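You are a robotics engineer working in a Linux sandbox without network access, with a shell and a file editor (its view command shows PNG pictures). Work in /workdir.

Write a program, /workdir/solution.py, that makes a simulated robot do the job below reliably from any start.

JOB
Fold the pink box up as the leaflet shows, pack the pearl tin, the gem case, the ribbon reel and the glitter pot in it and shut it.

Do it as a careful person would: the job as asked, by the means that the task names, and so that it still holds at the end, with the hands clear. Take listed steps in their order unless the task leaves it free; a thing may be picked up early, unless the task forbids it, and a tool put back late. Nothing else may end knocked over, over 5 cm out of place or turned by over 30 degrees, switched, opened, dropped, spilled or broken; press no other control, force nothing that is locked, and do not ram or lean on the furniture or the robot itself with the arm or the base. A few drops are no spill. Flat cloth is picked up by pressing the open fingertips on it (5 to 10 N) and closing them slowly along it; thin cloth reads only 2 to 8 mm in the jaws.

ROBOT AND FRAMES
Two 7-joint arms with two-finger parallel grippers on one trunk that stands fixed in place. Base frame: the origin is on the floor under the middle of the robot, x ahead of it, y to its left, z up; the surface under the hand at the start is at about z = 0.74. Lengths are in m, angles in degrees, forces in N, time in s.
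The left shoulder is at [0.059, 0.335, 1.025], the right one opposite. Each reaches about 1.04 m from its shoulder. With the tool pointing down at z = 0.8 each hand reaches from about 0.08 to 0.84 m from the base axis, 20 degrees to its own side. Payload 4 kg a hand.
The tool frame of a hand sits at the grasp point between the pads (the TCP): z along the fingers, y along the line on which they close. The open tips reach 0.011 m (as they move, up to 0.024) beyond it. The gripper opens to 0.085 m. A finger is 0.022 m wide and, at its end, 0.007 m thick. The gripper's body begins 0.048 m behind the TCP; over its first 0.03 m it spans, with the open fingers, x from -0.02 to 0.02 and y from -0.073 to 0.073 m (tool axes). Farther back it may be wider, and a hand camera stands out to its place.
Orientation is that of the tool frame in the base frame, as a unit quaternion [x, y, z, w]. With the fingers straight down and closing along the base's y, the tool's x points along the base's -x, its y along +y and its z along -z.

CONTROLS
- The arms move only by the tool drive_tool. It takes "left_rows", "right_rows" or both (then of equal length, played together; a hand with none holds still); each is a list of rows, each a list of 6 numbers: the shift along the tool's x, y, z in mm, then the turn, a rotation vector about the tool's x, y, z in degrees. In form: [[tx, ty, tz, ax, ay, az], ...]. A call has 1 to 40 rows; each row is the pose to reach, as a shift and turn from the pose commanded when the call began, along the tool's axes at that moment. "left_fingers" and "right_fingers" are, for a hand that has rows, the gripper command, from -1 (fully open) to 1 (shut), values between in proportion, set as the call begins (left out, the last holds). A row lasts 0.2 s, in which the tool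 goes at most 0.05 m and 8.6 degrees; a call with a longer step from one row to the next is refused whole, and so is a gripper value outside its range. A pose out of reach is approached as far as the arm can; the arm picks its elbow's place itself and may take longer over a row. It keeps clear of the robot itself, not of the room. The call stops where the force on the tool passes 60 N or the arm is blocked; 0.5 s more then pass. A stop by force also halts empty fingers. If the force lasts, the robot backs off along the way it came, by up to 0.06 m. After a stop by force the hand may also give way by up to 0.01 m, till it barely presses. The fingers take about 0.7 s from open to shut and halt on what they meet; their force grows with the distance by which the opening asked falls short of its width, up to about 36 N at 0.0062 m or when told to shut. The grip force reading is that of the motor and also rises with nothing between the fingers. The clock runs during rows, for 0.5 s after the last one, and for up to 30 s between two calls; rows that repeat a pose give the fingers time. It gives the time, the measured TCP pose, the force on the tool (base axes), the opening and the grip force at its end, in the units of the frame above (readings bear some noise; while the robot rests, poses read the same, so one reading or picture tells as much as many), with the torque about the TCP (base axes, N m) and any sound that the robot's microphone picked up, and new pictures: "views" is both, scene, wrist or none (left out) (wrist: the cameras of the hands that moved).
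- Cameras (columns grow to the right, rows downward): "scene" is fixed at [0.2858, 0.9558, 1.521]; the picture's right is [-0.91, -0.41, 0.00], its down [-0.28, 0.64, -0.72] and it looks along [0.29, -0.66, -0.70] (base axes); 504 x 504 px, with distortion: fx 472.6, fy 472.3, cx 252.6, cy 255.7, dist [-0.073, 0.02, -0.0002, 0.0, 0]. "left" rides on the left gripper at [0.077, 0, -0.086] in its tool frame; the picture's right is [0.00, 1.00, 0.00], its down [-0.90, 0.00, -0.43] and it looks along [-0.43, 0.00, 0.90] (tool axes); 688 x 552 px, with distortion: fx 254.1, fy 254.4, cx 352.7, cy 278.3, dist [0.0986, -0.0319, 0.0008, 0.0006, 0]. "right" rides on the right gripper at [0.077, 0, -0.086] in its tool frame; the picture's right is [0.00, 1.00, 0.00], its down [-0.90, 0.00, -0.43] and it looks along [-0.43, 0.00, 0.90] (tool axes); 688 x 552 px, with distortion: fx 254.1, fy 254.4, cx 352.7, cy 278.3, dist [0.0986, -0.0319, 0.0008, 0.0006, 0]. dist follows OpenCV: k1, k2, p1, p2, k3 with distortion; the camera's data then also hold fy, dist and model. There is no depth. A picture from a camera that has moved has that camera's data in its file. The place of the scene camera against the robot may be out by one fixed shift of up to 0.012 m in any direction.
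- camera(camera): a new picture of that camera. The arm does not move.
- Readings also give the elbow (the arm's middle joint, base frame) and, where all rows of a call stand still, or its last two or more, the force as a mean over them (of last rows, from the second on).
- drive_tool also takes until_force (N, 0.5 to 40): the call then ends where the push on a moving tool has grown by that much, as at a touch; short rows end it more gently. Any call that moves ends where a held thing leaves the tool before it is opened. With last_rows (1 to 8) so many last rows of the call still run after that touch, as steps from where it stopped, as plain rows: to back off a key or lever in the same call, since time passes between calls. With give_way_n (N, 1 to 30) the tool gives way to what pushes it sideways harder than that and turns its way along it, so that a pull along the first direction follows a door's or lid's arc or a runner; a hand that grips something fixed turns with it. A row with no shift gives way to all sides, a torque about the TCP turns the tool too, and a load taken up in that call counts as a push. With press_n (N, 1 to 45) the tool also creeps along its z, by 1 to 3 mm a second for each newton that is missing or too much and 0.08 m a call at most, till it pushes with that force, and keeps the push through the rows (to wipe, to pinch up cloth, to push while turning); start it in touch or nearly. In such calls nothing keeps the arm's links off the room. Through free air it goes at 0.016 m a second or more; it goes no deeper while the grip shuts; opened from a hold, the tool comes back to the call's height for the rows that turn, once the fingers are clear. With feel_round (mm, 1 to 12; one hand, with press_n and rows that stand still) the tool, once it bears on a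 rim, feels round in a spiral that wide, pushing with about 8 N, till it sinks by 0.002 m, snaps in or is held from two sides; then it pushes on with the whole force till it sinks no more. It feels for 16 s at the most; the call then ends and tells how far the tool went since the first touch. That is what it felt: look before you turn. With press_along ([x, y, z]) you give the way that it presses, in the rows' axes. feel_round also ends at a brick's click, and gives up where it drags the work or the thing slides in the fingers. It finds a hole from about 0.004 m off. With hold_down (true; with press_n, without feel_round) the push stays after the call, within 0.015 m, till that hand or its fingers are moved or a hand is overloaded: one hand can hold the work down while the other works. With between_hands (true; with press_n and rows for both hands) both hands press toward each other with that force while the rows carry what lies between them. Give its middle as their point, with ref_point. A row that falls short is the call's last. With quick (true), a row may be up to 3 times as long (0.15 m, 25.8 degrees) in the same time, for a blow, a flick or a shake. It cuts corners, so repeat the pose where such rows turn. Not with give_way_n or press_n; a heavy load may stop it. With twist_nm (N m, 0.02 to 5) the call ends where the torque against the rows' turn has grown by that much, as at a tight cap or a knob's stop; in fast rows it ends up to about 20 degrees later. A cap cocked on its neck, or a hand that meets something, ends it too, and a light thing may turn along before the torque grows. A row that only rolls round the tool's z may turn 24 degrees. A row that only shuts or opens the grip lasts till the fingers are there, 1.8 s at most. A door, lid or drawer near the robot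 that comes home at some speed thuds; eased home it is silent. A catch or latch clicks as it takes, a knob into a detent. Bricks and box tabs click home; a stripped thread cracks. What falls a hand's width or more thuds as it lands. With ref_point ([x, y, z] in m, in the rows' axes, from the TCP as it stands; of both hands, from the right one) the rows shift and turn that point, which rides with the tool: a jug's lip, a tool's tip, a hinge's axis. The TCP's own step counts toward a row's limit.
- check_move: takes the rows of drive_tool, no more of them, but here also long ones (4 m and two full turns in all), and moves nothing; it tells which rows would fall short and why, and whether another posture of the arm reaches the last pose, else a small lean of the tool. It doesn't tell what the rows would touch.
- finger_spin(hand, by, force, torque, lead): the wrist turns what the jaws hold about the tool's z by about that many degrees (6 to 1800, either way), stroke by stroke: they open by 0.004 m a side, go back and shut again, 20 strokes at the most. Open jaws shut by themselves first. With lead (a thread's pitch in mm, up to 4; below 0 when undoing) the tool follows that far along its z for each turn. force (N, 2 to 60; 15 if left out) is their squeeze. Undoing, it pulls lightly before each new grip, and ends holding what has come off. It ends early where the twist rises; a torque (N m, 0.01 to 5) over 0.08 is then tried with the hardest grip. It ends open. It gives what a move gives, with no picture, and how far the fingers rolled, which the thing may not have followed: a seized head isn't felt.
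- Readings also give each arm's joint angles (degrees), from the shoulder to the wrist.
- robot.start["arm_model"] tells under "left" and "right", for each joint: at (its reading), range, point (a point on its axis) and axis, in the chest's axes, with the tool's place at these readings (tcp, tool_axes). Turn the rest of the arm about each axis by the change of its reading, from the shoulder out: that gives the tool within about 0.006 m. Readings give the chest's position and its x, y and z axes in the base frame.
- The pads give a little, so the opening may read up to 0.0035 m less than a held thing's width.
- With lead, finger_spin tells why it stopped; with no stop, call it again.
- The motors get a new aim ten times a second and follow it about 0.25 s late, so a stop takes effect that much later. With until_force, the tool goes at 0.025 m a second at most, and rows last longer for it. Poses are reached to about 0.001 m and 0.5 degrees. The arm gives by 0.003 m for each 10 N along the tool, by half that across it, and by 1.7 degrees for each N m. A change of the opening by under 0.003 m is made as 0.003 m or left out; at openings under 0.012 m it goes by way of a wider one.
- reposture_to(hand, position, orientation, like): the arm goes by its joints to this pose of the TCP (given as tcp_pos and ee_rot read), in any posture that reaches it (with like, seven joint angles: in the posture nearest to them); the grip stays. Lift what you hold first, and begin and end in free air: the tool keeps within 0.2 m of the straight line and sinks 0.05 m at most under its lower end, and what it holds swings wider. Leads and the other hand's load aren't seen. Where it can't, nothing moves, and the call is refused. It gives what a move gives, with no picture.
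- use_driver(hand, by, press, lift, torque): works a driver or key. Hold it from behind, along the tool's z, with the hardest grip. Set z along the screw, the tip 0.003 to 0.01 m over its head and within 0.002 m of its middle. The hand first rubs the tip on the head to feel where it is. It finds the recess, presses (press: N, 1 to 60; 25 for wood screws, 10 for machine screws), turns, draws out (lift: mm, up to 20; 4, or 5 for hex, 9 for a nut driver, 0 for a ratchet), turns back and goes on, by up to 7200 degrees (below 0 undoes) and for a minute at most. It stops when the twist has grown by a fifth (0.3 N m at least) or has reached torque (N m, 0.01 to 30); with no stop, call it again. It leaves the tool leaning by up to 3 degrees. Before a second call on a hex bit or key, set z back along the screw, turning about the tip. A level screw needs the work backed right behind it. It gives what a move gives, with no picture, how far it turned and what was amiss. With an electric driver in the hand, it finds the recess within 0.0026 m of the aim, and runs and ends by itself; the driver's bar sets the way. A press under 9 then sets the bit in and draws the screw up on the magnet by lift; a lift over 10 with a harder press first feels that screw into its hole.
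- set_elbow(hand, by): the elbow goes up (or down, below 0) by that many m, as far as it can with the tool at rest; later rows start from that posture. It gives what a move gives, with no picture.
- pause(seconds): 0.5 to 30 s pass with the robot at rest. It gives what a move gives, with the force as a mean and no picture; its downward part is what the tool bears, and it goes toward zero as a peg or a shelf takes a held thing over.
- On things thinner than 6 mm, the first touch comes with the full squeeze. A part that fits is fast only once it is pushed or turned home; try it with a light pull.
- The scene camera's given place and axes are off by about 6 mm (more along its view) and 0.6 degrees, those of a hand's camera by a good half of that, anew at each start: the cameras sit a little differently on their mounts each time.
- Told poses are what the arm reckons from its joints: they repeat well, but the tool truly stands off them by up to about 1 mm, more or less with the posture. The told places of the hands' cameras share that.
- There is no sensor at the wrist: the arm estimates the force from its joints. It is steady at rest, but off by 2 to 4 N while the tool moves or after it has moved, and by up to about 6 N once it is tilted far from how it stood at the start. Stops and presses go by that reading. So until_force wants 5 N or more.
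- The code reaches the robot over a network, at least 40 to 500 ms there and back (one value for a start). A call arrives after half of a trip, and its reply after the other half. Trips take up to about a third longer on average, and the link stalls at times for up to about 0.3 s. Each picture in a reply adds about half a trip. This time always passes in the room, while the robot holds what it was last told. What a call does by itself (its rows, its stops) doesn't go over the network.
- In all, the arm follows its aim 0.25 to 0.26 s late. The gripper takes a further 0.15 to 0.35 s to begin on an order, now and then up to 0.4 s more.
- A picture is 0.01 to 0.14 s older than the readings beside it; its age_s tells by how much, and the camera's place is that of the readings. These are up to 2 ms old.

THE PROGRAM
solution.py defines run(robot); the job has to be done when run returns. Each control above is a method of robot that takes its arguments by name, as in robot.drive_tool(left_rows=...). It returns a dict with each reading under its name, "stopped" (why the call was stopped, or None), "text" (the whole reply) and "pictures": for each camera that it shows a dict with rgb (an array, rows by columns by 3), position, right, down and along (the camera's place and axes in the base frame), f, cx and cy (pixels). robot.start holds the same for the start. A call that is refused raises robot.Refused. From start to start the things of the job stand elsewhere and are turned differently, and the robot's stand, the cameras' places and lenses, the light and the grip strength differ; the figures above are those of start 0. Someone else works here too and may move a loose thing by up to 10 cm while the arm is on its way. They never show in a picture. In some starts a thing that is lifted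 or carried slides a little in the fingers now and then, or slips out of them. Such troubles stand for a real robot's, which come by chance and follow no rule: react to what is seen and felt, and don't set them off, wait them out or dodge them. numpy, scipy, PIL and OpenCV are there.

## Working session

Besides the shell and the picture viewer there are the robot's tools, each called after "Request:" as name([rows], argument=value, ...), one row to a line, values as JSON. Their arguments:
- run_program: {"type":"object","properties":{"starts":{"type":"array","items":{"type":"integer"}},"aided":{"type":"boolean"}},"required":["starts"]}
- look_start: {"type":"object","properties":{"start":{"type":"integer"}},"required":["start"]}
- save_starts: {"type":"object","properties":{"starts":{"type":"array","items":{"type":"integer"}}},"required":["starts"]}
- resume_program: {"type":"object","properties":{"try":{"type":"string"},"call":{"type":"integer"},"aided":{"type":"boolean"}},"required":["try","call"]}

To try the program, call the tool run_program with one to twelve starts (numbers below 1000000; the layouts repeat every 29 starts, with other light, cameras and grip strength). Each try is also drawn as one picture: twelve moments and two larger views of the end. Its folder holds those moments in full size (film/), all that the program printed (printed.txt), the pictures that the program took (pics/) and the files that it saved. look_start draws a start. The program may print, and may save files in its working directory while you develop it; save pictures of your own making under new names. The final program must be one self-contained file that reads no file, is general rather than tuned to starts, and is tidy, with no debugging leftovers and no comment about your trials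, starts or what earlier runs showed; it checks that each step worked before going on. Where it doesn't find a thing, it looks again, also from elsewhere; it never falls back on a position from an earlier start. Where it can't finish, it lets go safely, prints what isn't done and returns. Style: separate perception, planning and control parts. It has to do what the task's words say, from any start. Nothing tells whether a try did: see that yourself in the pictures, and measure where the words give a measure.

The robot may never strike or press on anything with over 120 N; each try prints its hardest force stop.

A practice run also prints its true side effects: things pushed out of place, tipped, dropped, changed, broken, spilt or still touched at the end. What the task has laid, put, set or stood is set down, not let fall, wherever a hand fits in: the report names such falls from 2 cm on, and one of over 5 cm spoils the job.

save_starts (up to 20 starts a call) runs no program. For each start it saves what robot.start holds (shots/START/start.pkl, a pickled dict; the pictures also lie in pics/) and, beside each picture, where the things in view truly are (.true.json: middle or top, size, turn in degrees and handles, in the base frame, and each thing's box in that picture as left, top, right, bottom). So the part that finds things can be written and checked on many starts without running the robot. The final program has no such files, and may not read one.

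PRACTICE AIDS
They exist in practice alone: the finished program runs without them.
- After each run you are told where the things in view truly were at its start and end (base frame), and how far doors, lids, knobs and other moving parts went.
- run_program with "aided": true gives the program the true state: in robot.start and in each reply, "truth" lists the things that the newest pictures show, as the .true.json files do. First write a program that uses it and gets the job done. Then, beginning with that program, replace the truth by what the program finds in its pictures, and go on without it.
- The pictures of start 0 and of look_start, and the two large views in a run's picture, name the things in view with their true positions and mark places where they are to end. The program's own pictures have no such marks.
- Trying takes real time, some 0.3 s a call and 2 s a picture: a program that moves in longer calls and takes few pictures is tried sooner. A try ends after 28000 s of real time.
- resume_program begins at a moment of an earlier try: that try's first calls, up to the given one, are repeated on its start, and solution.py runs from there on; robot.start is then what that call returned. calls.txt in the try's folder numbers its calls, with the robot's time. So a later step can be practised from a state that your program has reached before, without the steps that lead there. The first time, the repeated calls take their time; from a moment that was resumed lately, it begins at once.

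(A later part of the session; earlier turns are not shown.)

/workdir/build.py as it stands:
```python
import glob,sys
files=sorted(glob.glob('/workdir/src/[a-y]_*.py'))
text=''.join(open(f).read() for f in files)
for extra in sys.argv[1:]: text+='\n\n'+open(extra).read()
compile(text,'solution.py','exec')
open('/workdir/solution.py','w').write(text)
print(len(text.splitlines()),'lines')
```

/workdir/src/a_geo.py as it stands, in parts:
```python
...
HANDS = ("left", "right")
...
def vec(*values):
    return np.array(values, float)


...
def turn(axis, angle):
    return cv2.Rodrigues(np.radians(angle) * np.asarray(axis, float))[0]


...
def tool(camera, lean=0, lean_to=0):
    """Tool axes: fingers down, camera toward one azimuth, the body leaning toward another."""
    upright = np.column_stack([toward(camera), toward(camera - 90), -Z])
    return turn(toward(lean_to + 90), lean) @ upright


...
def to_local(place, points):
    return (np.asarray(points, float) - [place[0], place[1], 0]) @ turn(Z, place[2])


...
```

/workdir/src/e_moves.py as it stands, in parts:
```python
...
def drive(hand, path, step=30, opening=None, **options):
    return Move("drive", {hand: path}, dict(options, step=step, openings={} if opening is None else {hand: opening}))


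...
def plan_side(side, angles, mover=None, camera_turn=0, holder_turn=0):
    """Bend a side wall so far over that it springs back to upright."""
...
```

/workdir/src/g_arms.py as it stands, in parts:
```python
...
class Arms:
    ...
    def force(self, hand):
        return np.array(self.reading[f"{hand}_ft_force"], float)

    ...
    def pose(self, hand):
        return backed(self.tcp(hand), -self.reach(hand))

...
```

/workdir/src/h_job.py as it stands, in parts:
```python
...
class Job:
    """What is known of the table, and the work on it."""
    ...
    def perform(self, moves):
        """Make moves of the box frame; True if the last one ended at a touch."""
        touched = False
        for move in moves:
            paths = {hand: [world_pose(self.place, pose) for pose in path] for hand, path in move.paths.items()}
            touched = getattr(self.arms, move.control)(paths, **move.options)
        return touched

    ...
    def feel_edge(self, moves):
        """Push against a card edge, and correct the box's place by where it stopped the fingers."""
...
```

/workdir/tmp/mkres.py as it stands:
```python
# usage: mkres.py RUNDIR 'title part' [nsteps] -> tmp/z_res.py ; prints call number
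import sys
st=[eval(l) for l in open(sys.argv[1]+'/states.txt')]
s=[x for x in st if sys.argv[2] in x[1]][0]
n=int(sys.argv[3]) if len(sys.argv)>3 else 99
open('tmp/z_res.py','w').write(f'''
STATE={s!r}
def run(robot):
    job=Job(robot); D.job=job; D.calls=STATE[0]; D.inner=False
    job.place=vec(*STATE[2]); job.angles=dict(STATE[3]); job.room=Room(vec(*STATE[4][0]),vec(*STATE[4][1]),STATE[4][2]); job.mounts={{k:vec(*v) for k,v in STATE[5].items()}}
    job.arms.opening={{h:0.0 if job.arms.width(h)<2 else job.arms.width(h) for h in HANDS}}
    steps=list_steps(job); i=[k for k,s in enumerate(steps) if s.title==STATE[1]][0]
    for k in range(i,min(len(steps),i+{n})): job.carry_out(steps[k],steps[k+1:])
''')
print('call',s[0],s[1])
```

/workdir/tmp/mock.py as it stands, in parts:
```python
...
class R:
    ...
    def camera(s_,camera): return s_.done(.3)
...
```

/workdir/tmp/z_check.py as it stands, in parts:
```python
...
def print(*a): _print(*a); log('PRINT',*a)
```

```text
truly, at the start (base frame, m): pink box middle [0.382, 0.194, 0.741], turned -94.0 degrees; pearl tin middle [0.371, -0.152, 0.754], turned 153.0 degrees; pink box inside top [0.383, 0.194, 0.743], turned -94.0 degrees; gem case middle [0.296, -0.114, 0.754], turned 153.0 degrees; ribbon reel middle [0.409, -0.078, 0.754], turned 153.0 degrees; glitter pot middle [0.335, -0.039, 0.754], turned 153.0 degrees; pink box back wall middle [0.477, 0.187, 0.741], turned to -0.0 degrees (shut 90.0, open 0.0); pink box right side middle [0.374, 0.083, 0.741], turned to 0.0 degrees (shut 90.0, open 0.0); pink box right back ear middle [0.469, 0.077, 0.741], turned to 0.0 degrees (shut 90.0, open 0.0); pink box left side middle [0.389, 0.304, 0.741], turned to 0.0 degrees (shut 90.0, open 0.0); pink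 box left back ear middle [0.484, 0.298, 0.741], turned to 0.0 degrees (shut 90.0, open 0.0); pink box front wall middle [0.286, 0.2, 0.741], turned to -0.0 degrees (shut 90.0, open 0.0); pink box lid middle [0.567, 0.181, 0.741], turned to 0.0 degrees (shut 90.0, open 0.0); pink box wall top middle [0.259, 0.202, 0.741], turned to -0.0 degrees (shut 90.0, open 0.0); pink box right front ear middle [0.277, 0.09, 0.741], turned to -0.0 degrees (shut 90.0, open 0.0); pink box right lid wing middle [0.564, 0.081, 0.741], turned to 0.0 degrees (shut 90.0, open 0.0)
truly, at the end (base frame, m): pink box left lid wing middle [0.415, 0.236, 0.769], turned to 98.2 degrees (shut 90.0, open 0.0); pink box right lid wing middle [0.42, 0.078, 0.769], turned to 97.9 degrees (shut 90.0, open 0.0); pink box right side middle [0.415, 0.07, 0.766], turned to 89.9 degrees (shut 90.0, open 0.0); pink box left side middle [0.41, 0.244, 0.766], turned to 89.6 degrees (shut 90.0, open 0.0); pink box lid middle [0.42, 0.157, 0.787], turned to 94.2 degrees (shut 90.0, open 0.0); pink box back wall middle [0.485, 0.159, 0.766], turned to 87.6 degrees (shut 90.0, open 0.0); pink box wall top middle [0.344, 0.155, 0.79], turned to 87.3 degrees (shut 90.0, open 0.0); pink box lid flap middle [0.353, 0.155, 0.765], turned to 85.2 degrees (shut 90.0, open 0.0); pink box inner wall middle [0.348, 0.155, 0.766], turned to 92.1 degrees (shut 90.0, open 0.0); pink box front wall middle [0.341, 0.155, 0.766], turned to 89.4 degrees (shut 90.0, open 0.0); supplies tray middle [0.353, -0.096, 0.745], turned 153.0 degrees; box leaflet middle [0.809, 0.477, 0.873], turned -101.0 degrees
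truly, parts that move: pink box back wall turns from 90 (shut) to 0 (open) degrees: -0 at the start, -0.7 to 92.3 on the way, 87.6 at the end; pink box right side turns from 90 (shut) to 0 (open) degrees: 0 at the start, 0 to 146.6 on the way, 89.9 at the end; pink box right back ear turns from 90 (shut) to 0 (open) degrees: 0 at the start, -27.9 to 169.9 on the way, 91.2 at the end; pink box left side turns from 90 (shut) to 0 (open) degrees: 0 at the start, 0 to 148.9 on the way, 89.6 at the end; pink box left back ear turns from 90 (shut) to 0 (open) degrees: 0 at the start, -37.7 to 169.3 on the way, 90.9 at the end; pink box front wall turns from 90 (shut) to 0 (open) degrees: -0 at the start, -0.1 to 90.7 on the way, 89.4 at the end; pink box lid turns from 90 (shut) to 0 (open) degrees: 0 at the start, -0.3 to 94.2 on the way, 94.2 at the end; pink box wall top turns from 90 (shut) to 0 (open) degrees: -0 at the start, -0 to 90.4 on the way, 87.3 at the end

start 242: the program ran to its end; ended at 923 s after 428 calls; force stops 0; side effects: none; picture: runs/087_start242/film.png
truly, at the start (base frame, m): pink box middle [0.401, 0.259, 0.741], turned -81.0 degrees; pearl tin middle [0.463, -0.046, 0.754], turned -130.0 degrees; pink box inside top [0.403, 0.259, 0.743], turned -81.0 degrees; gem case middle [0.409, -0.11, 0.754], turned -130.0 degrees; ribbon reel middle [0.399, 0.008, 0.754], turned -130.0 degrees; glitter pot middle [0.345, -0.056, 0.754], turned -130.0 degrees; supplies tray middle [0.404, -0.051, 0.745], turned -130.0 degrees; pink box left back ear middle [0.478, 0.383, 0.741], turned to 0.0 degrees (shut 90.0, open 0.0); pink box left lid wing middle [0.572, 0.387, 0.741], turned to 0.0 degrees (shut 90.0, open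 0.0); pink box back wall middle [0.496, 0.274, 0.741], turned to -0.0 degrees (shut 90.0, open 0.0); pink box lid middle [0.585, 0.288, 0.741], turned to 0.0 degrees (shut 90.0, open 0.0); pink box left side middle [0.384, 0.368, 0.741], turned to 0.0 degrees (shut 90.0, open 0.0); pink box lid flap middle [0.67, 0.301, 0.741], turned to 0.0 degrees (shut 90.0, open 0.0); pink box right lid wing middle [0.604, 0.189, 0.741], turned to 0.0 degrees (shut 90.0, open 0.0); pink box right back ear middle [0.513, 0.164, 0.741], turned to 0.0 degrees (shut 90.0, open 0.0); pink box right side middle [0.419, 0.149, 0.741], turned to 0.0 degrees (shut 90.0, open 0.0)
truly, at the end (base frame, m): pink box right lid wing middle [0.41, 0.116, 0.77], turned to 95.6 degrees (shut 90.0, open 0.0); pink box left lid wing middle [0.408, 0.276, 0.77], turned to 97.6 degrees (shut 90.0, open 0.0); pink box right side middle [0.405, 0.11, 0.766], turned to 89.5 degrees (shut 90.0, open 0.0); pink box left side middle [0.403, 0.283, 0.766], turned to 89.5 degrees (shut 90.0, open 0.0); pink box lid middle [0.411, 0.197, 0.788], turned to 93.9 degrees (shut 90.0, open 0.0); pink box back wall middle [0.477, 0.197, 0.766], turned to 87.5 degrees (shut 90.0, open 0.0); pink box wall top middle [0.336, 0.196, 0.79], turned to 82.6 degrees (shut 90.0, open 0.0); pink box lid flap middle [0.344, 0.196, 0.767], turned to 85.8 degrees (shut 90.0, open 0.0); pink box inner wall middle [0.34, 0.196, 0.767], turned to 96.5 degrees (shut 90.0, open 0.0); pink box front wall middle [0.332, 0.196, 0.766], turned to 89.4 degrees (shut 90.0, open 0.0); supplies tray middle [0.404, -0.051, 0.745], turned -130.0 degrees
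truly, parts that move: pink box left back ear turns from 90 (shut) to 0 (open) degrees: 0 at the start, -27.9 to 169.2 on the way, 89.6 at the end; pink box left lid wing turns from 90 (shut) to 0 (open) degrees: 0 at the start, 0 to 166.9 on the way, 97.6 at the end; pink box back wall turns from 90 (shut) to 0 (open) degrees: -0 at the start, -0.7 to 91.3 on the way, 87.5 at the end; pink box lid turns from 90 (shut) to 0 (open) degrees: 0 at the start, -0.3 to 93.9 on the way, 93.9 at the end; pink box left side turns from 90 (shut) to 0 (open) degrees: 0 at the start, 0 to 146.6 on the way, 89.5 at the end; pink box lid flap turns from 90 (shut) to 0 (open) degrees: 0 at the start, 0 to 101.1 on the way, 85.8 at the end; pink box right lid wing turns from 90 (shut) to 0 (open) degrees: 0 at the start, 0 to 163.6 on the way, 95.6 at the end; pink box right back ear turns from 90 (shut) to 0 (open) degrees: 0 at the start, -27.9 to 170.9 on the way, 89.6 at the end

start 247: the program ran to its end; ended at 910 s after 425 calls; force stops 0; side effects: none; picture: runs/087_start247/film.png
truly, at the start (base frame, m): pink box middle [0.532, 0.23, 0.741], turned -106.0 degrees; pearl tin middle [0.458, -0.029, 0.754], turned -80.0 degrees; pink box inside top [0.534, 0.229, 0.743], turned -106.0 degrees; gem case middle [0.472, -0.112, 0.754], turned -80.0 degrees; ribbon reel middle [0.375, -0.043, 0.754], turned -80.0 degrees; glitter pot middle [0.389, -0.126, 0.754], turned -80.0 degrees; pink box front wall middle [0.44, 0.256, 0.741], turned to -0.0 degrees (shut 90.0, open 0.0); pink box wall top middle [0.414, 0.264, 0.741], turned to -0.0 degrees (shut 90.0, open 0.0); pink box inner wall middle [0.388, 0.271, 0.741], turned to 0.0 degrees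 (shut 90.0, open 0.0); pink box left front ear middle [0.469, 0.363, 0.741], turned to -0.0 degrees (shut 90.0, open 0.0); supplies tray middle [0.424, -0.077, 0.745], turned -80.0 degrees; pink box left side middle [0.563, 0.336, 0.741], turned to 0.0 degrees (shut 90.0, open 0.0); pink box right front ear middle [0.408, 0.151, 0.741], turned to -0.0 degrees (shut 90.0, open 0.0); pink box right side middle [0.501, 0.123, 0.741], turned to 0.0 degrees (shut 90.0, open 0.0); pink box back wall middle [0.624, 0.203, 0.741], turned to -0.0 degrees (shut 90.0, open 0.0); pink box left back ear middle [0.654, 0.309, 0.741], turned to 0.0 degrees (shut 90.0, open 0.0)
truly, at the end (base frame, m): pink box left lid wing middle [0.417, 0.25, 0.77], turned to 96.4 degrees (shut 90.0, open 0.0); pink box right lid wing middle [0.422, 0.091, 0.77], turned to 97.3 degrees (shut 90.0, open 0.0); pink box left side middle [0.413, 0.257, 0.766], turned to 89.5 degrees (shut 90.0, open 0.0); pink box right side middle [0.418, 0.084, 0.766], turned to 89.5 degrees (shut 90.0, open 0.0); pink box lid middle [0.422, 0.17, 0.788], turned to 93.2 degrees (shut 90.0, open 0.0); pink box back wall middle [0.488, 0.172, 0.766], turned to 88.1 degrees (shut 90.0, open 0.0); pink box wall top middle [0.347, 0.168, 0.79], turned to 85.0 degrees (shut 90.0, open 0.0); pink box lid flap middle [0.355, 0.169, 0.767], turned to 86.6 degrees (shut 90.0, open 0.0); pink box inner wall middle [0.351, 0.169, 0.766], turned to 94.1 degrees (shut 90.0, open 0.0); pink box front wall middle [0.344, 0.168, 0.766], turned to 89.4 degrees (shut 90.0, open 0.0); supplies tray middle [0.424, -0.077, 0.745], turned -80.0 degrees
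truly, parts that move: pink box front wall turns from 90 (shut) to 0 (open) degrees: -0 at the start, -0 to 90.7 on the way, 89.4 at the end; pink box wall top turns from 90 (shut) to 0 (open) degrees: -0 at the start, -0.6 to 86.5 on the way, 85 at the end; pink box inner wall turns from 90 (shut) to 0 (open) degrees: 0 at the start, -0.9 to 126 on the way, 94.1 at the end; pink box left front ear turns from 90 (shut) to 0 (open) degrees: -0 at the start, -27.5 to 146.7 on the way, 89.6 at the end; pink box left side turns from 90 (shut) to 0 (open) degrees: 0 at the start, 0 to 145.9 on the way, 89.5 at the end; pink box right front ear turns from 90 (shut) to 0 (open) degrees: -0 at the start, -22.8 to 149.6 on the way, 89.6 at the end; pink box right side turns from 90 (shut) to 0 (open) degrees: 0 at the start, 0 to 144.2 on the way, 89.5 at the end; pink box back wall turns from 90 (shut) to 0 (open) degrees: -0 at the start, -0.8 to 91.7 on the way, 88.1 at the end

start 248: the program ran to its end; ended at 998 s after 482 calls; force stops 1, the hardest at 60 N; side effects: none; picture: runs/087_start248/film.png
truly, at the start (base frame, m): pink box middle [0.494, 0.212, 0.741], turned 30.0 degrees; pearl tin middle [0.41, -0.104, 0.754], turned 10.0 degrees; pink box inside top [0.493, 0.214, 0.743], turned 30.0 degrees; gem case middle [0.493, -0.09, 0.754], turned 10.0 degrees; ribbon reel middle [0.424, -0.187, 0.754], turned 10.0 degrees; glitter pot middle [0.507, -0.173, 0.754], turned 10.0 degrees; pink box back wall middle [0.446, 0.295, 0.741], turned to -0.0 degrees (shut 90.0, open 0.0); pink box front wall middle [0.542, 0.129, 0.741], turned to -0.0 degrees (shut 90.0, open 0.0); pink box right side middle [0.59, 0.268, 0.741],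 turned to 0.0 degrees (shut 90.0, open 0.0); pink box left side middle [0.398, 0.157, 0.741], turned to 0.0 degrees (shut 90.0, open 0.0); supplies tray middle [0.459, -0.138, 0.745], turned 10.0 degrees; pink box wall top middle [0.555, 0.106, 0.741], turned to -0.0 degrees (shut 90.0, open 0.0); pink box right back ear middle [0.542, 0.35, 0.741], turned to 0.0 degrees (shut 90.0, open 0.0); pink box left back ear middle [0.351, 0.24, 0.741], turned to 0.0 degrees (shut 90.0, open 0.0); pink box right front ear middle [0.638, 0.183, 0.741], turned to -0.0 degrees (shut 90.0, open 0.0); pink box left front ear middle [0.447, 0.073, 0.741], turned to -0.0 degrees (shut 90.0, open 0.0)
truly, at the end (base frame, m): pink box right lid wing middle [0.418, 0.075, 0.77], turned to 95.8 degrees (shut 90.0, open 0.0); pink box left lid wing middle [0.414, 0.236, 0.77], turned to 95.2 degrees (shut 90.0, open 0.0); pink box right side middle [0.414, 0.069, 0.766], turned to 89.4 degrees (shut 90.0, open 0.0); pink box left side middle [0.41, 0.242, 0.766], turned to 89.4 degrees (shut 90.0, open 0.0); pink box lid middle [0.419, 0.156, 0.788], turned to 93.7 degrees (shut 90.0, open 0.0); pink box back wall middle [0.484, 0.157, 0.766], turned to 87.5 degrees (shut 90.0, open 0.0); pink box wall top middle [0.343, 0.154, 0.79], turned to 84.9 degrees (shut 90.0, open 0.0); pink box lid flap middle [0.352, 0.154, 0.767], turned to 85.9 degrees (shut 90.0, open 0.0); pink box inner wall middle [0.347, 0.154, 0.766], turned to 94.2 degrees (shut 90.0, open 0.0); pink box front wall middle [0.34, 0.154, 0.766], turned to 89.4 degrees (shut 90.0, open 0.0); supplies tray middle [0.459, -0.138, 0.745], turned 10.0 degrees
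truly, parts that move: pink box back wall turns from 90 (shut) to 0 (open) degrees: -0 at the start, -0.8 to 91.3 on the way, 87.5 at the end; pink box front wall turns from 90 (shut) to 0 (open) degrees: -0 at the start, -0.1 to 90.6 on the way, 89.4 at the end; pink box right side turns from 90 (shut) to 0 (open) degrees: 0 at the start, 0 to 146.4 on the way, 89.4 at the end; pink box left side turns from 90 (shut) to 0 (open) degrees: 0 at the start, 0 to 142.6 on the way, 89.4 at the end; pink box wall top turns from 90 (shut) to 0 (open) degrees: -0 at the start, -0 to 85.7 on the way, 84.9 at the end; pink box right back ear turns from 90 (shut) to 0 (open) degrees: 0 at the start, -27.9 to 172 on the way, 89.7 at the end; pink box left back ear turns from 90 (shut) to 0 (open) degrees: 0 at the start, -18.3 to 167.5 on the way, 89.6 at the end; pink box right front ear turns from 90 (shut) to 0 (open) degrees: -0 at the start, -27.9 to 150.4 on the way, 89.6 at the end
fold up the left side: stopped in row 6 (left hand): the force on the tool passed its limit at 60 N (the readings are from after the stop)

start 250: the program ran to its end; ended at 886 s after 434 calls; force stops 0; side effects: none; picture: runs/087_start250/film.png
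truly, at the start (base frame, m): pink box middle [0.456, 0.266, 0.741], turned -39.0 degrees; pearl tin middle [0.415, 0.03, 0.754], turned -85.0 degrees; pink box inside top [0.457, 0.267, 0.743], turned -39.0 degrees; gem case middle [0.422, -0.053, 0.754], turned -85.0 degrees; ribbon reel middle [0.331, 0.023, 0.754], turned -85.0 degrees; glitter pot middle [0.339, -0.06, 0.754], turned -85.0 degrees; supplies tray middle [0.377, -0.015, 0.745], turned -85.0 degrees; pink box back wall middle [0.516, 0.34, 0.741], turned to -0.0 degrees (shut 90.0, open 0.0); pink box lid middle [0.572, 0.411, 0.741], turned to 0.0 degrees (shut 90.0, open 0.0); pink box left back ear middle [0.429, 0.409, 0.741], turned to 0.0 degrees (shut 90.0, open 0.0); pink box right back ear middle [0.601, 0.271, 0.741], turned to 0.0 degrees (shut 90.0, open 0.0); pink box left lid wing middle [0.496, 0.476, 0.741], turned to 0.0 degrees (shut 90.0, open 0.0); pink box right lid wing middle [0.652, 0.35, 0.741], turned to 0.0 degrees (shut 90.0, open 0.0); pink box inner wall middle [0.362, 0.148, 0.741], turned to 0.0 degrees (shut 90.0, open 0.0); pink box left side middle [0.369, 0.335, 0.741], turned to 0.0 degrees (shut 90.0, open 0.0); pink box right side middle [0.542, 0.196, 0.741], turned to 0.0 degrees (shut 90.0, open 0.0)
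truly, at the end (base frame, m): pink box right lid wing middle [0.428, 0.107, 0.77], turned to 96.0 degrees (shut 90.0, open 0.0); pink box left lid wing middle [0.434, 0.267, 0.77], turned to 96.5 degrees (shut 90.0, open 0.0); pink box right side middle [0.423, 0.101, 0.766], turned to 89.4 degrees (shut 90.0, open 0.0); pink box left side middle [0.43, 0.274, 0.766], turned to 89.4 degrees (shut 90.0, open 0.0); pink box lid middle [0.434, 0.187, 0.788], turned to 93.6 degrees (shut 90.0, open 0.0); pink box back wall middle [0.499, 0.185, 0.766], turned to 87.5 degrees (shut 90.0, open 0.0); pink box wall top middle [0.358, 0.19, 0.79], turned to 82.6 degrees (shut 90.0, open 0.0); pink box lid flap middle [0.367, 0.19, 0.767], turned to 86.1 degrees (shut 90.0, open 0.0); pink box inner wall middle [0.362, 0.19, 0.767], turned to 96.5 degrees (shut 90.0, open 0.0); pink box front wall middle [0.355, 0.19, 0.766], turned to 89.4 degrees (shut 90.0, open 0.0); supplies tray middle [0.377, -0.016, 0.745], turned -86.0 degrees
truly, parts that move: pink box back wall turns from 90 (shut) to 0 (open) degrees: -0 at the start, -0.7 to 91.8 on the way, 87.5 at the end; pink box lid turns from 90 (shut) to 0 (open) degrees: 0 at the start, -0.5 to 93.6 on the way, 93.6 at the end; pink box left back ear turns from 90 (shut) to 0 (open) degrees: 0 at the start, -27.9 to 168.8 on the way, 89.6 at the end; pink box right back ear turns from 90 (shut) to 0 (open) degrees: 0 at the start, -27.4 to 169.6 on the way, 89.4 at the end; pink box left lid wing turns from 90 (shut) to 0 (open) degrees: 0 at the start, 0 to 165.9 on the way, 96.5 at the end; pink box right lid wing turns from 90 (shut) to 0 (open) degrees: 0 at the start, 0 to 165 on the way, 96 at the end; pink box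 inner wall turns from 90 (shut) to 0 (open) degrees: 0 at the start, 0 to 137.9 on the way, 96.5 at the end; pink box left side turns from 90 (shut) to 0 (open) degrees: 0 at the start, 0 to 146.4 on the way, 89.4 at the end

start 254: the program ran to its end; ended at 893 s after 433 calls; force stops 0; side effects: none; picture: runs/087_start254/film.png
truly, at the start (base frame, m): pink box middle [0.374, 0.134, 0.741], turned -102.0 degrees; pearl tin middle [0.406, -0.282, 0.754], turned 89.0 degrees; pink box inside top [0.376, 0.133, 0.743], turned -102.0 degrees; gem case middle [0.407, -0.198, 0.754], turned 89.0 degrees; ribbon reel middle [0.49, -0.283, 0.754], turned 89.0 degrees; glitter pot middle [0.491, -0.199, 0.754], turned 89.0 degrees; supplies tray middle [0.448, -0.241, 0.745], turned 89.0 degrees; pink box back wall middle [0.468, 0.113, 0.741], turned to -0.0 degrees (shut 90.0, open 0.0); pink box right back ear middle [0.444, 0.005, 0.741], turned to 0.0 degrees (shut 90.0, open 0.0); pink box lid middle [0.556, 0.094, 0.741], turned to 0.0 degrees (shut 90.0, open 0.0); pink box right side middle [0.351, 0.025, 0.741], turned to 0.0 degrees (shut 90.0, open 0.0); pink box right lid wing middle [0.538, -0.004, 0.741], turned to 0.0 degrees (shut 90.0, open 0.0); pink box left back ear middle [0.491, 0.221, 0.741], turned to 0.0 degrees (shut 90.0, open 0.0); pink box left lid wing middle [0.581, 0.191, 0.741], turned to 0.0 degrees (shut 90.0, open 0.0); pink box left side middle [0.398, 0.242, 0.741], turned to 0.0 degrees (shut 90.0, open 0.0); pink box lid flap middle [0.64, 0.076, 0.741], turned to 0.0 degrees (shut 90.0, open 0.0)
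truly, at the end (base frame, m): pink box right lid wing middle [0.417, -0.016, 0.77], turned to 94.8 degrees (shut 90.0, open 0.0); pink box left lid wing middle [0.39, 0.142, 0.77], turned to 98.7 degrees (shut 90.0, open 0.0); pink box right side middle [0.414, -0.022, 0.766], turned to 90.0 degrees (shut 90.0, open 0.0); pink box left side middle [0.384, 0.148, 0.766], turned to 90.1 degrees (shut 90.0, open 0.0); pink box lid middle [0.406, 0.064, 0.788], turned to 93.9 degrees (shut 90.0, open 0.0); pink box back wall middle [0.47, 0.075, 0.766], turned to 87.5 degrees (shut 90.0, open 0.0); pink box wall top middle [0.331, 0.051, 0.789], turned to 91.1 degrees (shut 90.0, open 0.0); pink box inner wall middle [0.335, 0.052, 0.766], turned to 88.3 degrees (shut 90.0, open 0.0); pink box front wall middle [0.328, 0.05, 0.766], turned to 89.4 degrees (shut 90.0, open 0.0); supplies tray middle [0.448, -0.241, 0.745], turned 89.0 degrees; box leaflet middle [0.677, 0.52, 0.873], turned -96.0 degrees
truly, parts that move: pink box back wall turns from 90 (shut) to 0 (open) degrees: -0 at the start, -0.4 to 91.2 on the way, 87.5 at the end; pink box right back ear turns from 90 (shut) to 0 (open) degrees: 0 at the start, -27.9 to 172 on the way, 90.4 at the end; pink box lid turns from 90 (shut) to 0 (open) degrees: 0 at the start, -0.3 to 93.9 on the way, 93.9 at the end; pink box right side turns from 90 (shut) to 0 (open) degrees: 0 at the start, 0 to 146.6 on the way, 90 at the end; pink box right lid wing turns from 90 (shut) to 0 (open) degrees: 0 at the start, 0 to 162.9 on the way, 94.8 at the end; pink box left back ear turns from 90 (shut) to 0 (open) degrees: 0 at the start, -41.6 to 169.8 on the way, 90.1 at the end; pink box left lid wing turns from 90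 (shut) to 0 (open) degrees: 0 at the start, 0 to 169.2 on the way, 98.7 at the end; pink box left side turns from 90 (shut) to 0 (open) degrees: 0 at the start, 0 to 149.9 on the way, 90.1 at the end

start 256: the program ran to its end; ended at 1022 s after 435 calls; force stops 0; side effects: none; picture: runs/087_start256/film.png
truly, at the start (base frame, m): pink box middle [0.571, 0.126, 0.741], turned 41.0 degrees; pearl tin middle [0.531, -0.19, 0.754], turned -110.0 degrees; pink box inside top [0.57, 0.127, 0.743], turned 41.0 degrees; gem case middle [0.502, -0.269, 0.754], turned -110.0 degrees; ribbon reel middle [0.452, -0.161, 0.754], turned -110.0 degrees; glitter pot middle [0.423, -0.24, 0.754], turned -110.0 degrees; supplies tray middle [0.477, -0.215, 0.745], turned -110.0 degrees; pink box left back ear middle [0.425, 0.126, 0.741], turned to 0.0 degrees (shut 90.0, open 0.0); pink box left lid wing middle [0.372, 0.205, 0.741], turned to 0.0 degrees (shut 90.0, open 0.0); pink box back wall middle [0.509, 0.199, 0.741], turned to -0.0 degrees (shut 90.0, open 0.0); pink box left side middle [0.487, 0.054, 0.741], turned to 0.0 degrees (shut 90.0, open 0.0); pink box lid middle [0.45, 0.267, 0.741], turned to -0.0 degrees (shut 90.0, open 0.0); pink box lid flap middle [0.394, 0.333, 0.741], turned to 0.0 degrees (shut 90.0, open 0.0); pink box right back ear middle [0.593, 0.27, 0.741], turned to 0.0 degrees (shut 90.0, open 0.0); pink box left front ear middle [0.55, -0.02, 0.741], turned to -0.0 degrees (shut 90.0, open 0.0); pink box right lid wing middle [0.524, 0.335, 0.741], turned to 0.0 degrees (shut 90.0, open 0.0)
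truly, at the end (base frame, m): pink box right lid wing middle [0.426, 0.1, 0.77], turned to 96.3 degrees (shut 90.0, open 0.0); pink box left lid wing middle [0.429, 0.26, 0.77], turned to 95.8 degrees (shut 90.0, open 0.0); pink box right side middle [0.421, 0.093, 0.766], turned to 89.5 degrees (shut 90.0, open 0.0); pink box left side middle [0.425, 0.267, 0.766], turned to 89.5 degrees (shut 90.0, open 0.0); pink box lid middle [0.43, 0.18, 0.788], turned to 94.0 degrees (shut 90.0, open 0.0); pink box back wall middle [0.495, 0.179, 0.766], turned to 87.6 degrees (shut 90.0, open 0.0); pink box wall top middle [0.354, 0.182, 0.79], turned to 86.5 degrees (shut 90.0, open 0.0); pink box lid flap middle [0.362, 0.181, 0.766], turned to 85.7 degrees (shut 90.0, open 0.0); pink box inner wall middle [0.358, 0.181, 0.766], turned to 92.7 degrees (shut 90.0, open 0.0); pink box front wall middle [0.351, 0.182, 0.766], turned to 89.4 degrees (shut 90.0, open 0.0); supplies tray middle [0.477, -0.215, 0.745], turned -110.0 degrees
truly, parts that move: pink box left back ear turns from 90 (shut) to 0 (open) degrees: 0 at the start, -21.4 to 167.7 on the way, 90.9 at the end; pink box left lid wing turns from 90 (shut) to 0 (open) degrees: 0 at the start, 0 to 163.8 on the way, 95.8 at the end; pink box back wall turns from 90 (shut) to 0 (open) degrees: -0 at the start, -0.7 to 92.4 on the way, 87.6 at the end; pink box left side turns from 90 (shut) to 0 (open) degrees: 0 at the start, 0 to 143.7 on the way, 89.5 at the end; pink box lid turns from 90 (shut) to 0 (open) degrees: -0 at the start, -0.3 to 94 on the way, 94 at the end; pink box lid flap turns from 90 (shut) to 0 (open) degrees: 0 at the start, 0 to 102.9 on the way, 85.7 at the end; pink box right back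 ear turns from 90 (shut) to 0 (open) degrees: 0 at the start, -27.9 to 172 on the way, 90.9 at the end; pink box left front ear turns from 90 (shut) to 0 (open) degrees: -0 at the start, -21.4 to 146 on the way, 89.6 at the end

start 257: the program ran to its end; ended at 1027 s after 472 calls; force stops 0; side effects: none; picture: runs/087_start257/film.png
truly, at the start (base frame, m): pink box middle [0.46, 0.168, 0.741], turned 53.0 degrees; pearl tin middle [0.42, -0.123, 0.754], turned -12.0 degrees; pink box inside top [0.459, 0.169, 0.743], turned 53.0 degrees; gem case middle [0.502, -0.14, 0.754], turned -12.0 degrees; ribbon reel middle [0.403, -0.205, 0.754], turned -12.0 degrees; glitter pot middle [0.485, -0.222, 0.754], turned -12.0 degrees; supplies tray middle [0.452, -0.173, 0.745], turned -12.0 degrees; pink box front wall middle [0.537, 0.111, 0.741], turned to -0.0 degrees (shut 90.0, open 0.0); pink box wall top middle [0.559, 0.094, 0.741], turned to -0.0 degrees (shut 90.0, open 0.0); pink box inner wall middle [0.58, 0.078, 0.741], turned to 0.0 degrees (shut 90.0, open 0.0); pink box right front ear middle [0.604, 0.198, 0.741], turned to -0.0 degrees (shut 90.0, open 0.0); pink box right side middle [0.526, 0.257, 0.741], turned to 0.0 degrees (shut 90.0, open 0.0); pink box left front ear middle [0.472, 0.021, 0.741], turned to -0.0 degrees (shut 90.0, open 0.0); pink box left side middle [0.394, 0.08, 0.741], turned to 0.0 degrees (shut 90.0, open 0.0); pink box back wall middle [0.383, 0.226, 0.741], turned to -0.0 degrees (shut 90.0, open 0.0); pink box right back ear middle [0.45, 0.314, 0.741], turned to 0.0 degrees (shut 90.0, open 0.0)
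truly, at the end (base frame, m): pink box right lid wing middle [0.422, 0.07, 0.77], turned to 96.4 degrees (shut 90.0, open 0.0); pink box left lid wing middle [0.414, 0.23, 0.77], turned to 96.7 degrees (shut 90.0, open 0.0); pink box right side middle [0.418, 0.063, 0.766], turned to 89.5 degrees (shut 90.0, open 0.0); pink box left side middle [0.409, 0.236, 0.766], turned to 89.5 degrees (shut 90.0, open 0.0); pink box lid middle [0.42, 0.15, 0.788], turned to 93.7 degrees (shut 90.0, open 0.0); pink box back wall middle [0.486, 0.153, 0.766], turned to 87.6 degrees (shut 90.0, open 0.0); pink box wall top middle [0.345, 0.146, 0.79], turned to 90.3 degrees (shut 90.0, open 0.0); pink box lid flap middle [0.353, 0.147, 0.767], turned to 85.9 degrees (shut 90.0, open 0.0); pink box inner wall middle [0.349, 0.147, 0.766], turned to 88.9 degrees (shut 90.0, open 0.0); pink box front wall middle [0.342, 0.146, 0.766], turned to 89.4 degrees (shut 90.0, open 0.0); supplies tray middle [0.452, -0.173, 0.745], turned -12.0 degrees; box leaflet middle [0.732, 0.508, 0.873], turned -79.0 degrees
truly, parts that move: pink box front wall turns from 90 (shut) to 0 (open) degrees: -0 at the start, -0.1 to 90.6 on the way, 89.4 at the end; pink box wall top turns from 90 (shut) to 0 (open) degrees: -0 at the start, -0 to 93.4 on the way, 90.3 at the end; pink box inner wall turns from 90 (shut) to 0 (open) degrees: 0 at the start, 0 to 134.4 on the way, 88.9 at the end; pink box right front ear turns from 90 (shut) to 0 (open) degrees: -0 at the start, -27.9 to 151.6 on the way, 89.6 at the end; pink box right side turns from 90 (shut) to 0 (open) degrees: 0 at the start, 0 to 146.4 on the way, 89.5 at the end; pink box left front ear turns from 90 (shut) to 0 (open) degrees: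 -0 at the start, -27.9 to 147 on the way, 89.6 at the end; pink box left side turns from 90 (shut) to 0 (open) degrees: 0 at the start, 0 to 146.6 on the way, 89.5 at the end; pink box back wall turns from 90 (shut) to 0 (open) degrees: -0 at the start, -0.8 to 91.5 on the way, 87.6 at the end

start 258: the program ran to its end; ended at 918 s after 446 calls; force stops 0; side effects: none; picture: runs/087_start258/film.png
truly, at the start (base frame, m): pink box middle [0.412, 0.062, 0.741], turned -103.0 degrees; pearl tin middle [0.354, -0.233, 0.754], turned -171.0 degrees; pink box inside top [0.413, 0.061, 0.743], turned -103.0 degrees; gem case middle [0.271, -0.246, 0.754], turned -171.0 degrees; ribbon reel middle [0.341, -0.15, 0.754], turned -171.0 degrees; glitter pot middle [0.258, -0.163, 0.754], turned -171.0 degrees; pink box right side middle [0.387, -0.046, 0.741], turned to 0.0 degrees (shut 90.0, open 0.0); pink box right front ear middle [0.292, -0.024, 0.741], turned to -0.0 degrees (shut 90.0, open 0.0); pink box front wall middle [0.319, 0.083, 0.741], turned to -0.0 degrees (shut 90.0, open 0.0); pink box wall top middle [0.292, 0.089, 0.741], turned to -0.0 degrees (shut 90.0, open 0.0); pink box right back ear middle [0.48, -0.067, 0.741], turned to 0.0 degrees (shut 90.0, open 0.0); pink box back wall middle [0.505, 0.04, 0.741], turned to -0.0 degrees (shut 90.0, open 0.0); pink box inner wall middle [0.266, 0.096, 0.741], turned to 0.0 degrees (shut 90.0, open 0.0); pink box left side middle [0.437, 0.17, 0.741], turned to 0.0 degrees (shut 90.0, open 0.0); pink box left front ear middle [0.342, 0.191, 0.741], turned to -0.0 degrees (shut 90.0, open 0.0); pink box left back ear middle [0.529, 0.148, 0.741], turned to 0.0 degrees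 (shut 90.0, open 0.0)
truly, at the end (base frame, m): pink box right lid wing middle [0.418, 0.06, 0.77], turned to 96.5 degrees (shut 90.0, open 0.0); pink box left lid wing middle [0.415, 0.22, 0.77], turned to 97.2 degrees (shut 90.0, open 0.0); pink box right side middle [0.414, 0.053, 0.766], turned to 89.4 degrees (shut 90.0, open 0.0); pink box left side middle [0.41, 0.227, 0.766], turned to 89.4 degrees (shut 90.0, open 0.0); pink box lid middle [0.419, 0.14, 0.788], turned to 93.4 degrees (shut 90.0, open 0.0); pink box back wall middle [0.484, 0.142, 0.766], turned to 87.5 degrees (shut 90.0, open 0.0); pink box wall top middle [0.343, 0.139, 0.79], turned to 81.0 degrees (shut 90.0, open 0.0); pink box lid flap middle [0.352, 0.139, 0.768], turned to 86.3 degrees (shut 90.0, open 0.0); pink box inner wall middle [0.347, 0.139, 0.767], turned to 98.0 degrees (shut 90.0, open 0.0); pink box front wall middle [0.34, 0.139, 0.766], turned to 89.5 degrees (shut 90.0, open 0.0); supplies tray middle [0.306, -0.198, 0.745], turned -171.0 degrees; box leaflet middle [0.72, 0.563, 0.873], turned -75.0 degrees
truly, parts that move: pink box right side turns from 90 (shut) to 0 (open) degrees: 0 at the start, 0 to 146.5 on the way, 89.4 at the end; pink box right front ear turns from 90 (shut) to 0 (open) degrees: -0 at the start, -27.9 to 149.7 on the way, 89.6 at the end; pink box front wall turns from 90 (shut) to 0 (open) degrees: -0 at the start, -0.1 to 90.7 on the way, 89.5 at the end; pink box wall top turns from 90 (shut) to 0 (open) degrees: -0 at the start, -0 to 82.1 on the way, 81 at the end; pink box right back ear turns from 90 (shut) to 0 (open) degrees: 0 at the start, -27.9 to 170.9 on the way, 89.7 at the end; pink box back wall turns from 90 (shut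) to 0 (open) degrees: -0 at the start, -0.7 to 91.9 on the way, 87.5 at the end; pink box inner wall turns from 90 (shut) to 0 (open) degrees: 0 at the start, 0 to 132.5 on the way, 98 at the end; pink box left side turns from 90 (shut) to 0 (open) degrees: 0 at the start, 0 to 148.1 on the way, 89.4 at the end
glitter pot: the right fingers stand at 0 mm and do not hold what they should
```

```bash
cd /workdir; cp solution.py bak/solution_087.py; cp -r src bak/src_087; cat > tmp/sheet.py <<'E'
import sys,glob,os,cv2,numpy as np
tiles=[]
for d in sorted(glob.glob(f'/workdir/runs/{sys.argv[1]}_*')):
    P=sorted(glob.glob(d+'/pics/*.png'),key=lambda p:int(os.path.basename(p).split('_')[0])); c=[os.path.basename(p).split('_')[1][0] for p in P]
    i=max(k for k in range(2,len(P)) if c[k-2:k+1]==['r']*3)
    last=[p for p in P if 'left' in p][-1]
    a=cv2.resize(cv2.imread(P[i])[20:340,30:670],(320,160),interpolation=cv2.INTER_AREA); b=cv2.resize(cv2.imread(last)[90:330,230:470],(160,160),interpolation=cv2.INTER_AREA)
    t=np.hstack([a,b]); cv2.putText(t,d.split('start')[-1],(3,15),0,0.5,(0,255,255),2); tiles.append(t)
while len(tiles)%3: tiles.append(0*tiles[0])
cv2.imwrite('/workdir/tmp/sheet.png',np.vstack([np.hstack(tiles[i:i+3]) for i in range(0,len(tiles),3)]))
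E
python3 tmp/sheet.py 087
```

```text
(no output)
```

View /workdir/tmp/sheet.png

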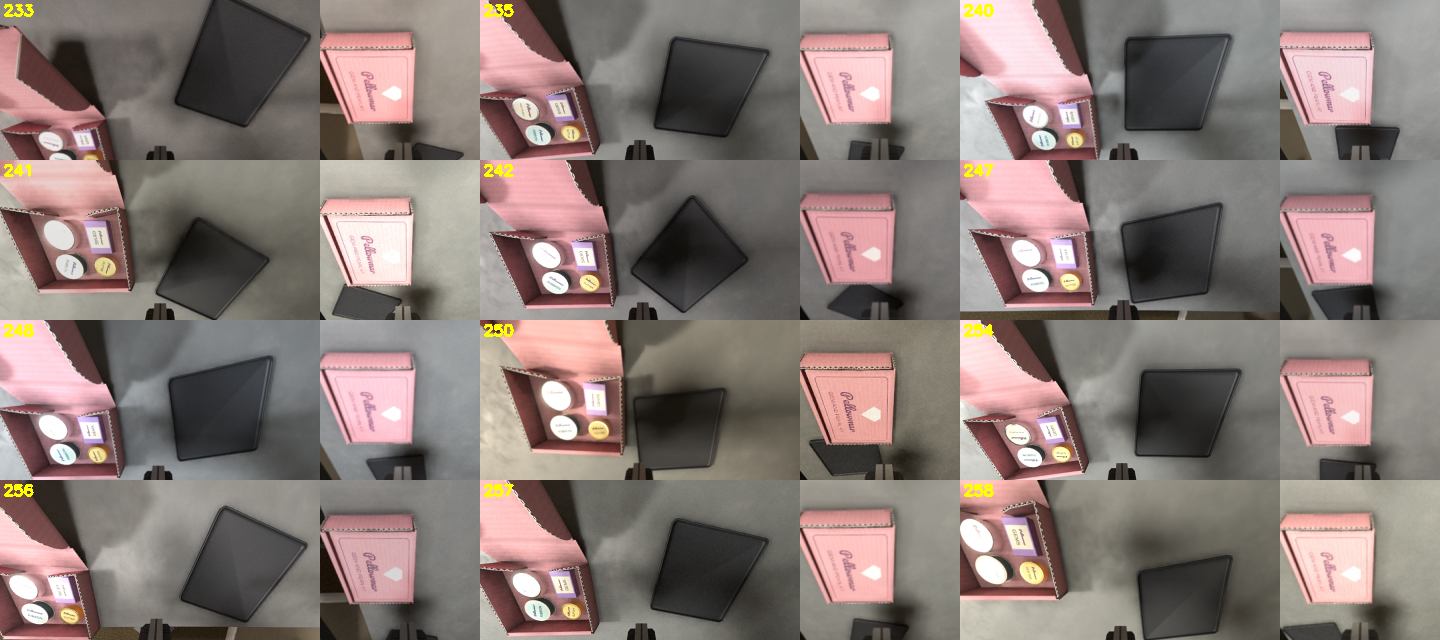

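```bash
cd /workdir; python3 tmp/mkres.py runs/073_start161 'left side' 1; sed -i "s/^TRACE=.*/TRACE={'side':99}/; s/^WATCH=.*/WATCH=['left side']/" tmp/z_trace.py; python3 build.py tmp/z_check.py tmp/z_trace.py tmp/z_res.py
```

```text
call 23 fold up the left side
1849 lines
```

Request:
resume_program(try="073_start161", call=23, aided=true)

```text
start 161: the program ran to its end; ended at 202 s after 74 calls; force stops 1, the hardest at 60 N; side effects: none; picture: runs/088_start161/film.png
truly, at the start (base frame, m): pink box middle [0.494, 0.212, 0.741], turned 30.0 degrees; pearl tin middle [0.41, -0.104, 0.754], turned 10.0 degrees; pink box inside top [0.493, 0.214, 0.743], turned 30.0 degrees; gem case middle [0.493, -0.09, 0.754], turned 10.0 degrees; ribbon reel middle [0.424, -0.187, 0.754], turned 10.0 degrees; glitter pot middle [0.507, -0.173, 0.754], turned 10.0 degrees; pink box front wall middle [0.542, 0.129, 0.741], turned to -0.0 degrees (shut 90.0, open 0.0); pink box wall top middle [0.555, 0.106, 0.741], turned to -0.0 degrees (shut 90.0, open 0.0); pink box right side middle [0.59, 0.268, 0.741], turned to 0.0 degrees (shut 90.0, open 0.0); pink box left side middle [0.398, 0.157, 0.741], turned to 0.0 degrees (shut 90.0, open 0.0); pink box inner wall middle [0.569, 0.082, 0.741], turned to 0.0 degrees (shut 90.0, open 0.0); pink box back wall middle [0.446, 0.295, 0.741], turned to -0.0 degrees (shut 90.0, open 0.0); pink box right front ear middle [0.638, 0.183, 0.741], turned to -0.0 degrees (shut 90.0, open 0.0); pink box left front ear middle [0.447, 0.073, 0.741], turned to -0.0 degrees (shut 90.0, open 0.0); pink box right back ear middle [0.542, 0.35, 0.741], turned to 0.0 degrees (shut 90.0, open 0.0); pink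 box left back ear middle [0.351, 0.24, 0.741], turned to 0.0 degrees (shut 90.0, open 0.0)
truly, at the end (base frame, m): pink box middle [0.509, 0.218, 0.741], turned 27.0 degrees; pearl tin middle [0.41, -0.104, 0.754], turned 10.0 degrees; pink box inside top [0.508, 0.22, 0.743], turned 27.0 degrees; gem case middle [0.493, -0.09, 0.754], turned 10.0 degrees; ribbon reel middle [0.424, -0.187, 0.754], turned 10.0 degrees; glitter pot middle [0.507, -0.173, 0.754], turned 10.0 degrees; pink box left front ear middle [0.469, 0.09, 0.765], turned to -9.5 degrees (shut 90.0, open 0.0); pink box left side middle [0.43, 0.179, 0.766], turned to 85.7 degrees (shut 90.0, open 0.0); pink box back wall middle [0.466, 0.304, 0.742], turned to 0.0 degrees (shut 90.0, open 0.0); pink box lid middle [0.425, 0.385, 0.742], turned to -0.0 degrees (shut 90.0, open 0.0); pink box front wall middle [0.552, 0.133, 0.742], turned to 0.0 degrees (shut 90.0, open 0.0); pink box right back ear middle [0.565, 0.353, 0.742], turned to 0.4 degrees (shut 90.0, open 0.0); pink box wall top middle [0.564, 0.108, 0.742], turned to -0.0 degrees (shut 90.0, open 0.0); pink box right lid wing middle [0.513, 0.432, 0.742], turned to 0.0 degrees (shut 90.0, open 0.0); pink box left back ear middle [0.383, 0.261, 0.765], turned to -9.5 degrees (shut 90.0, open 0.0); pink box inner wall middle [0.576, 0.084, 0.742], turned to -0.0 degrees (shut 90.0, open 0.0)
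truly, parts that move: pink box front wall turns from 90 (shut) to 0 (open) degrees: -0 at the start, -0 to 0.1 on the way, 0 at the end; pink box wall top turns from 90 (shut) to 0 (open) degrees: -0 at the start, -0 to -0 on the way, -0 at the end; pink box right side turns from 90 (shut) to 0 (open) degrees: 0 at the start, 0 to 0.3 on the way, 0.3 at the end; pink box left side turns from 90 (shut) to 0 (open) degrees: 0 at the start, 0 to 143.9 on the way, 85.7 at the end; pink box inner wall turns from 90 (shut) to 0 (open) degrees: 0 at the start, 0 to 0 on the way, -0 at the end; pink box back wall turns from 90 (shut) to 0 (open) degrees: -0 at the start, -0 to 0.1 on the way, 0 at the end; pink box right front ear turns from 90 (shut) to 0 (open) degrees: -0 at the start, -0 to 0.2 on the way, 0.2 at the end; pink box left front ear turns from 90 (shut) to 0 (open) degrees: -0 at the start, -21.9 to -0 on the way, -9.5 at the end
fold up the left side: stopped in row 4 (left hand): the force on the tool passed its limit at 60 N (the readings are from after the stop)
```

```bash
cd /workdir; cut -c1-190 runs/088_start161/log.txt
```

```text
62s    travel right+left box [-0.  -0.3] -0.1 LS 0 [1 0 0] [ 1 -1  1] [ -1 -25 100] [ -1 158 100]
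68s    hold_down left box [-0.  -0.3] -0.1 LS 0 [ 7  6 38] [ 1 -1  1] [  0 -25   5] [ -1 159 101]
70s    drive right box [-0.  -0.3] -0.1 LS 0 [ 8  8 42] [ 2 -1  0] [  0 -26   5] [  1 159   6]
73s    drive right box [-0.  -0.3] -0.1 LS 0 [ 8  7 42] [ 0 10  6] [  0 -26   5] [  1 145  -1]
77s    drive right box [-1.2 -3.1] -0.8 LS 0 [ 6  3 40] [ 2 -1  1] [ -2 -28   5] [  1 130  27]
80s    drive right box [-1.2 -3.1] -0.8 LS 0 [ 6  3 38] [0 0 1] [ -2 -28   5] [  1 161  34]
82s    drive right box [-1.2 -3.1] -0.8 LS 0 [ 6  3 38] [ 1 -2  1] [ -2 -28   5] [  1 159   6]
85s    drive right box [-1.2 -3.1] -0.8 LS 0 [ 5  3 38] [2 9 8] [ -2 -28   5] [  1 142  -1]
87s STOP drive_tool stopped in row 4 (left hand): the force on the tool passed its limit at 60 N (the readings are from after the 
87s PRINT fold up the left side: stopped in row 4 (left hand): the force on the tool passed its limit at 60 N (the readings are from after the stop)
109s 2 look [504 216 119] err [-0.3 -0.4 -0.1] q0.90 LS -2/0 LFE 0/0 LBE 0/0 
128s    travel right+left box [ 0.2 -0.5] 0.1 LS 0 [1 0 0] [ 0 -1  1] [  1 -25 100] [  0 158  99]
134s    hold_down left box [ 0.2 -0.5] 0.1 LS 0 [ 8  7 39] [ 0 -1  1] [  0 -25   5] [  0 159 100]
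137s    drive right box [ 0.2 -0.5] 0.1 LS 0 [ 8  8 41] [2 0 1] [  0 -25   5] [ -1 157   8]
140s    drive right box [-0.8 -2.2] -0.6 LS 0 [ 6  5 39] [ 0 12  8] [ -1 -27   5] [  0 143  -1]
145s    drive right box [-1.  -3.9] -1.0 LS 4 [ 4  1 39] [2 0 0] [ -2 -28   5] [  0 127  27]
147s    drive right box [-1.  -3.9] -1.0 LS 4 [ 4  1 39] [ 3 -1  0] [ -2 -28   5] [ -1 159  35]
149s    drive right box [-1.  -3.9] -1.0 LS 4 [ 4  1 39] [ 1 -2  2] [ -2 -28   5] [  0 157   7]
152s    drive right box [-1.  -3.9] -1.0 LS 3 [ 4  0 38] [1 8 7] [ -2 -28   5] [  0 142  -1]
156s    drive right box [-2.  -3.4] -1.8 LS 39 [ 1 -3 38] [2 6 1] [ -3 -28   5] [  1 133  26]
161s    drive right box [-2.  -3.4] -1.8 LS 142 [ 1 -3 38] [-1  5 10] [ -3 -28   5] [ 0 69 23]
177s    dwell  box [-2.  -3.4] -1.8 LS 144 [ 1 -3 39] [0 2 7] [ -3 -28   5] [ 0 67 22]
181s    drive right box [-2.  -3.4] -1.8 LS 86 [ 1 -3 39] [1 0 0] [ -3 -28   5] [  0 129 101]
185s    let_go left box [-0.5  1.4] -1.8 LS 86 [-1  1 -1] [1 0 1] [  0 -25 100] [  0 128 100]
200s 4 look [509 218 117] err [-0.4 -0.3 -0.1] q0.86 LS 84/86 LFE 44/-10 LBE -11/-10 
```

```bash
cd /workdir; cat > tmp/z_peek.py <<'E'
def run(robot):
    np.set_printoptions(suppress=True)
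    job=Job(robot); job.place=vec(493.69,211.85,120.03); arms=job.arms
    arms.opening={h:0.0 for h in HANDS}
    plan=plan_side('left',{},'right')
    def show(tag):
        r=robot.camera(camera='scene'); T={t['name']:t for t in r['truth']}
        w=T.get('pink box left side',{}).get('now'); b=to_local(P0,vec(*(1000*np.array(T['pink box']['centre'][:2])),0))
        p,ax=arms.pose('right'); R=turn(Z,-P0[2])@ax
        print(tag,w,'box',np.round(b[:2]),np.round(arms.force('left')@turn(Z,P0[2])),np.round(arms.force('right')@turn(Z,P0[2]),1),np.round(to_local(P0,p),1),np.round(Rotation.from_matrix(R@tool(90).T).as_rotvec(degrees=True),1))
    P0=job.place.copy()
    show('start')
    job.perform(plan['hold'])
    job.feel_edge(plan['feel']); show('felt')
    path=plan['lift'][0].paths['right']
    for i in range(1,12):
        job.perform([drive('right',[path[i]],5)]); show((i,round(path[i][0][2])))
E
python3 build.py tmp/z_peek.py
```

```text
1758 lines
```

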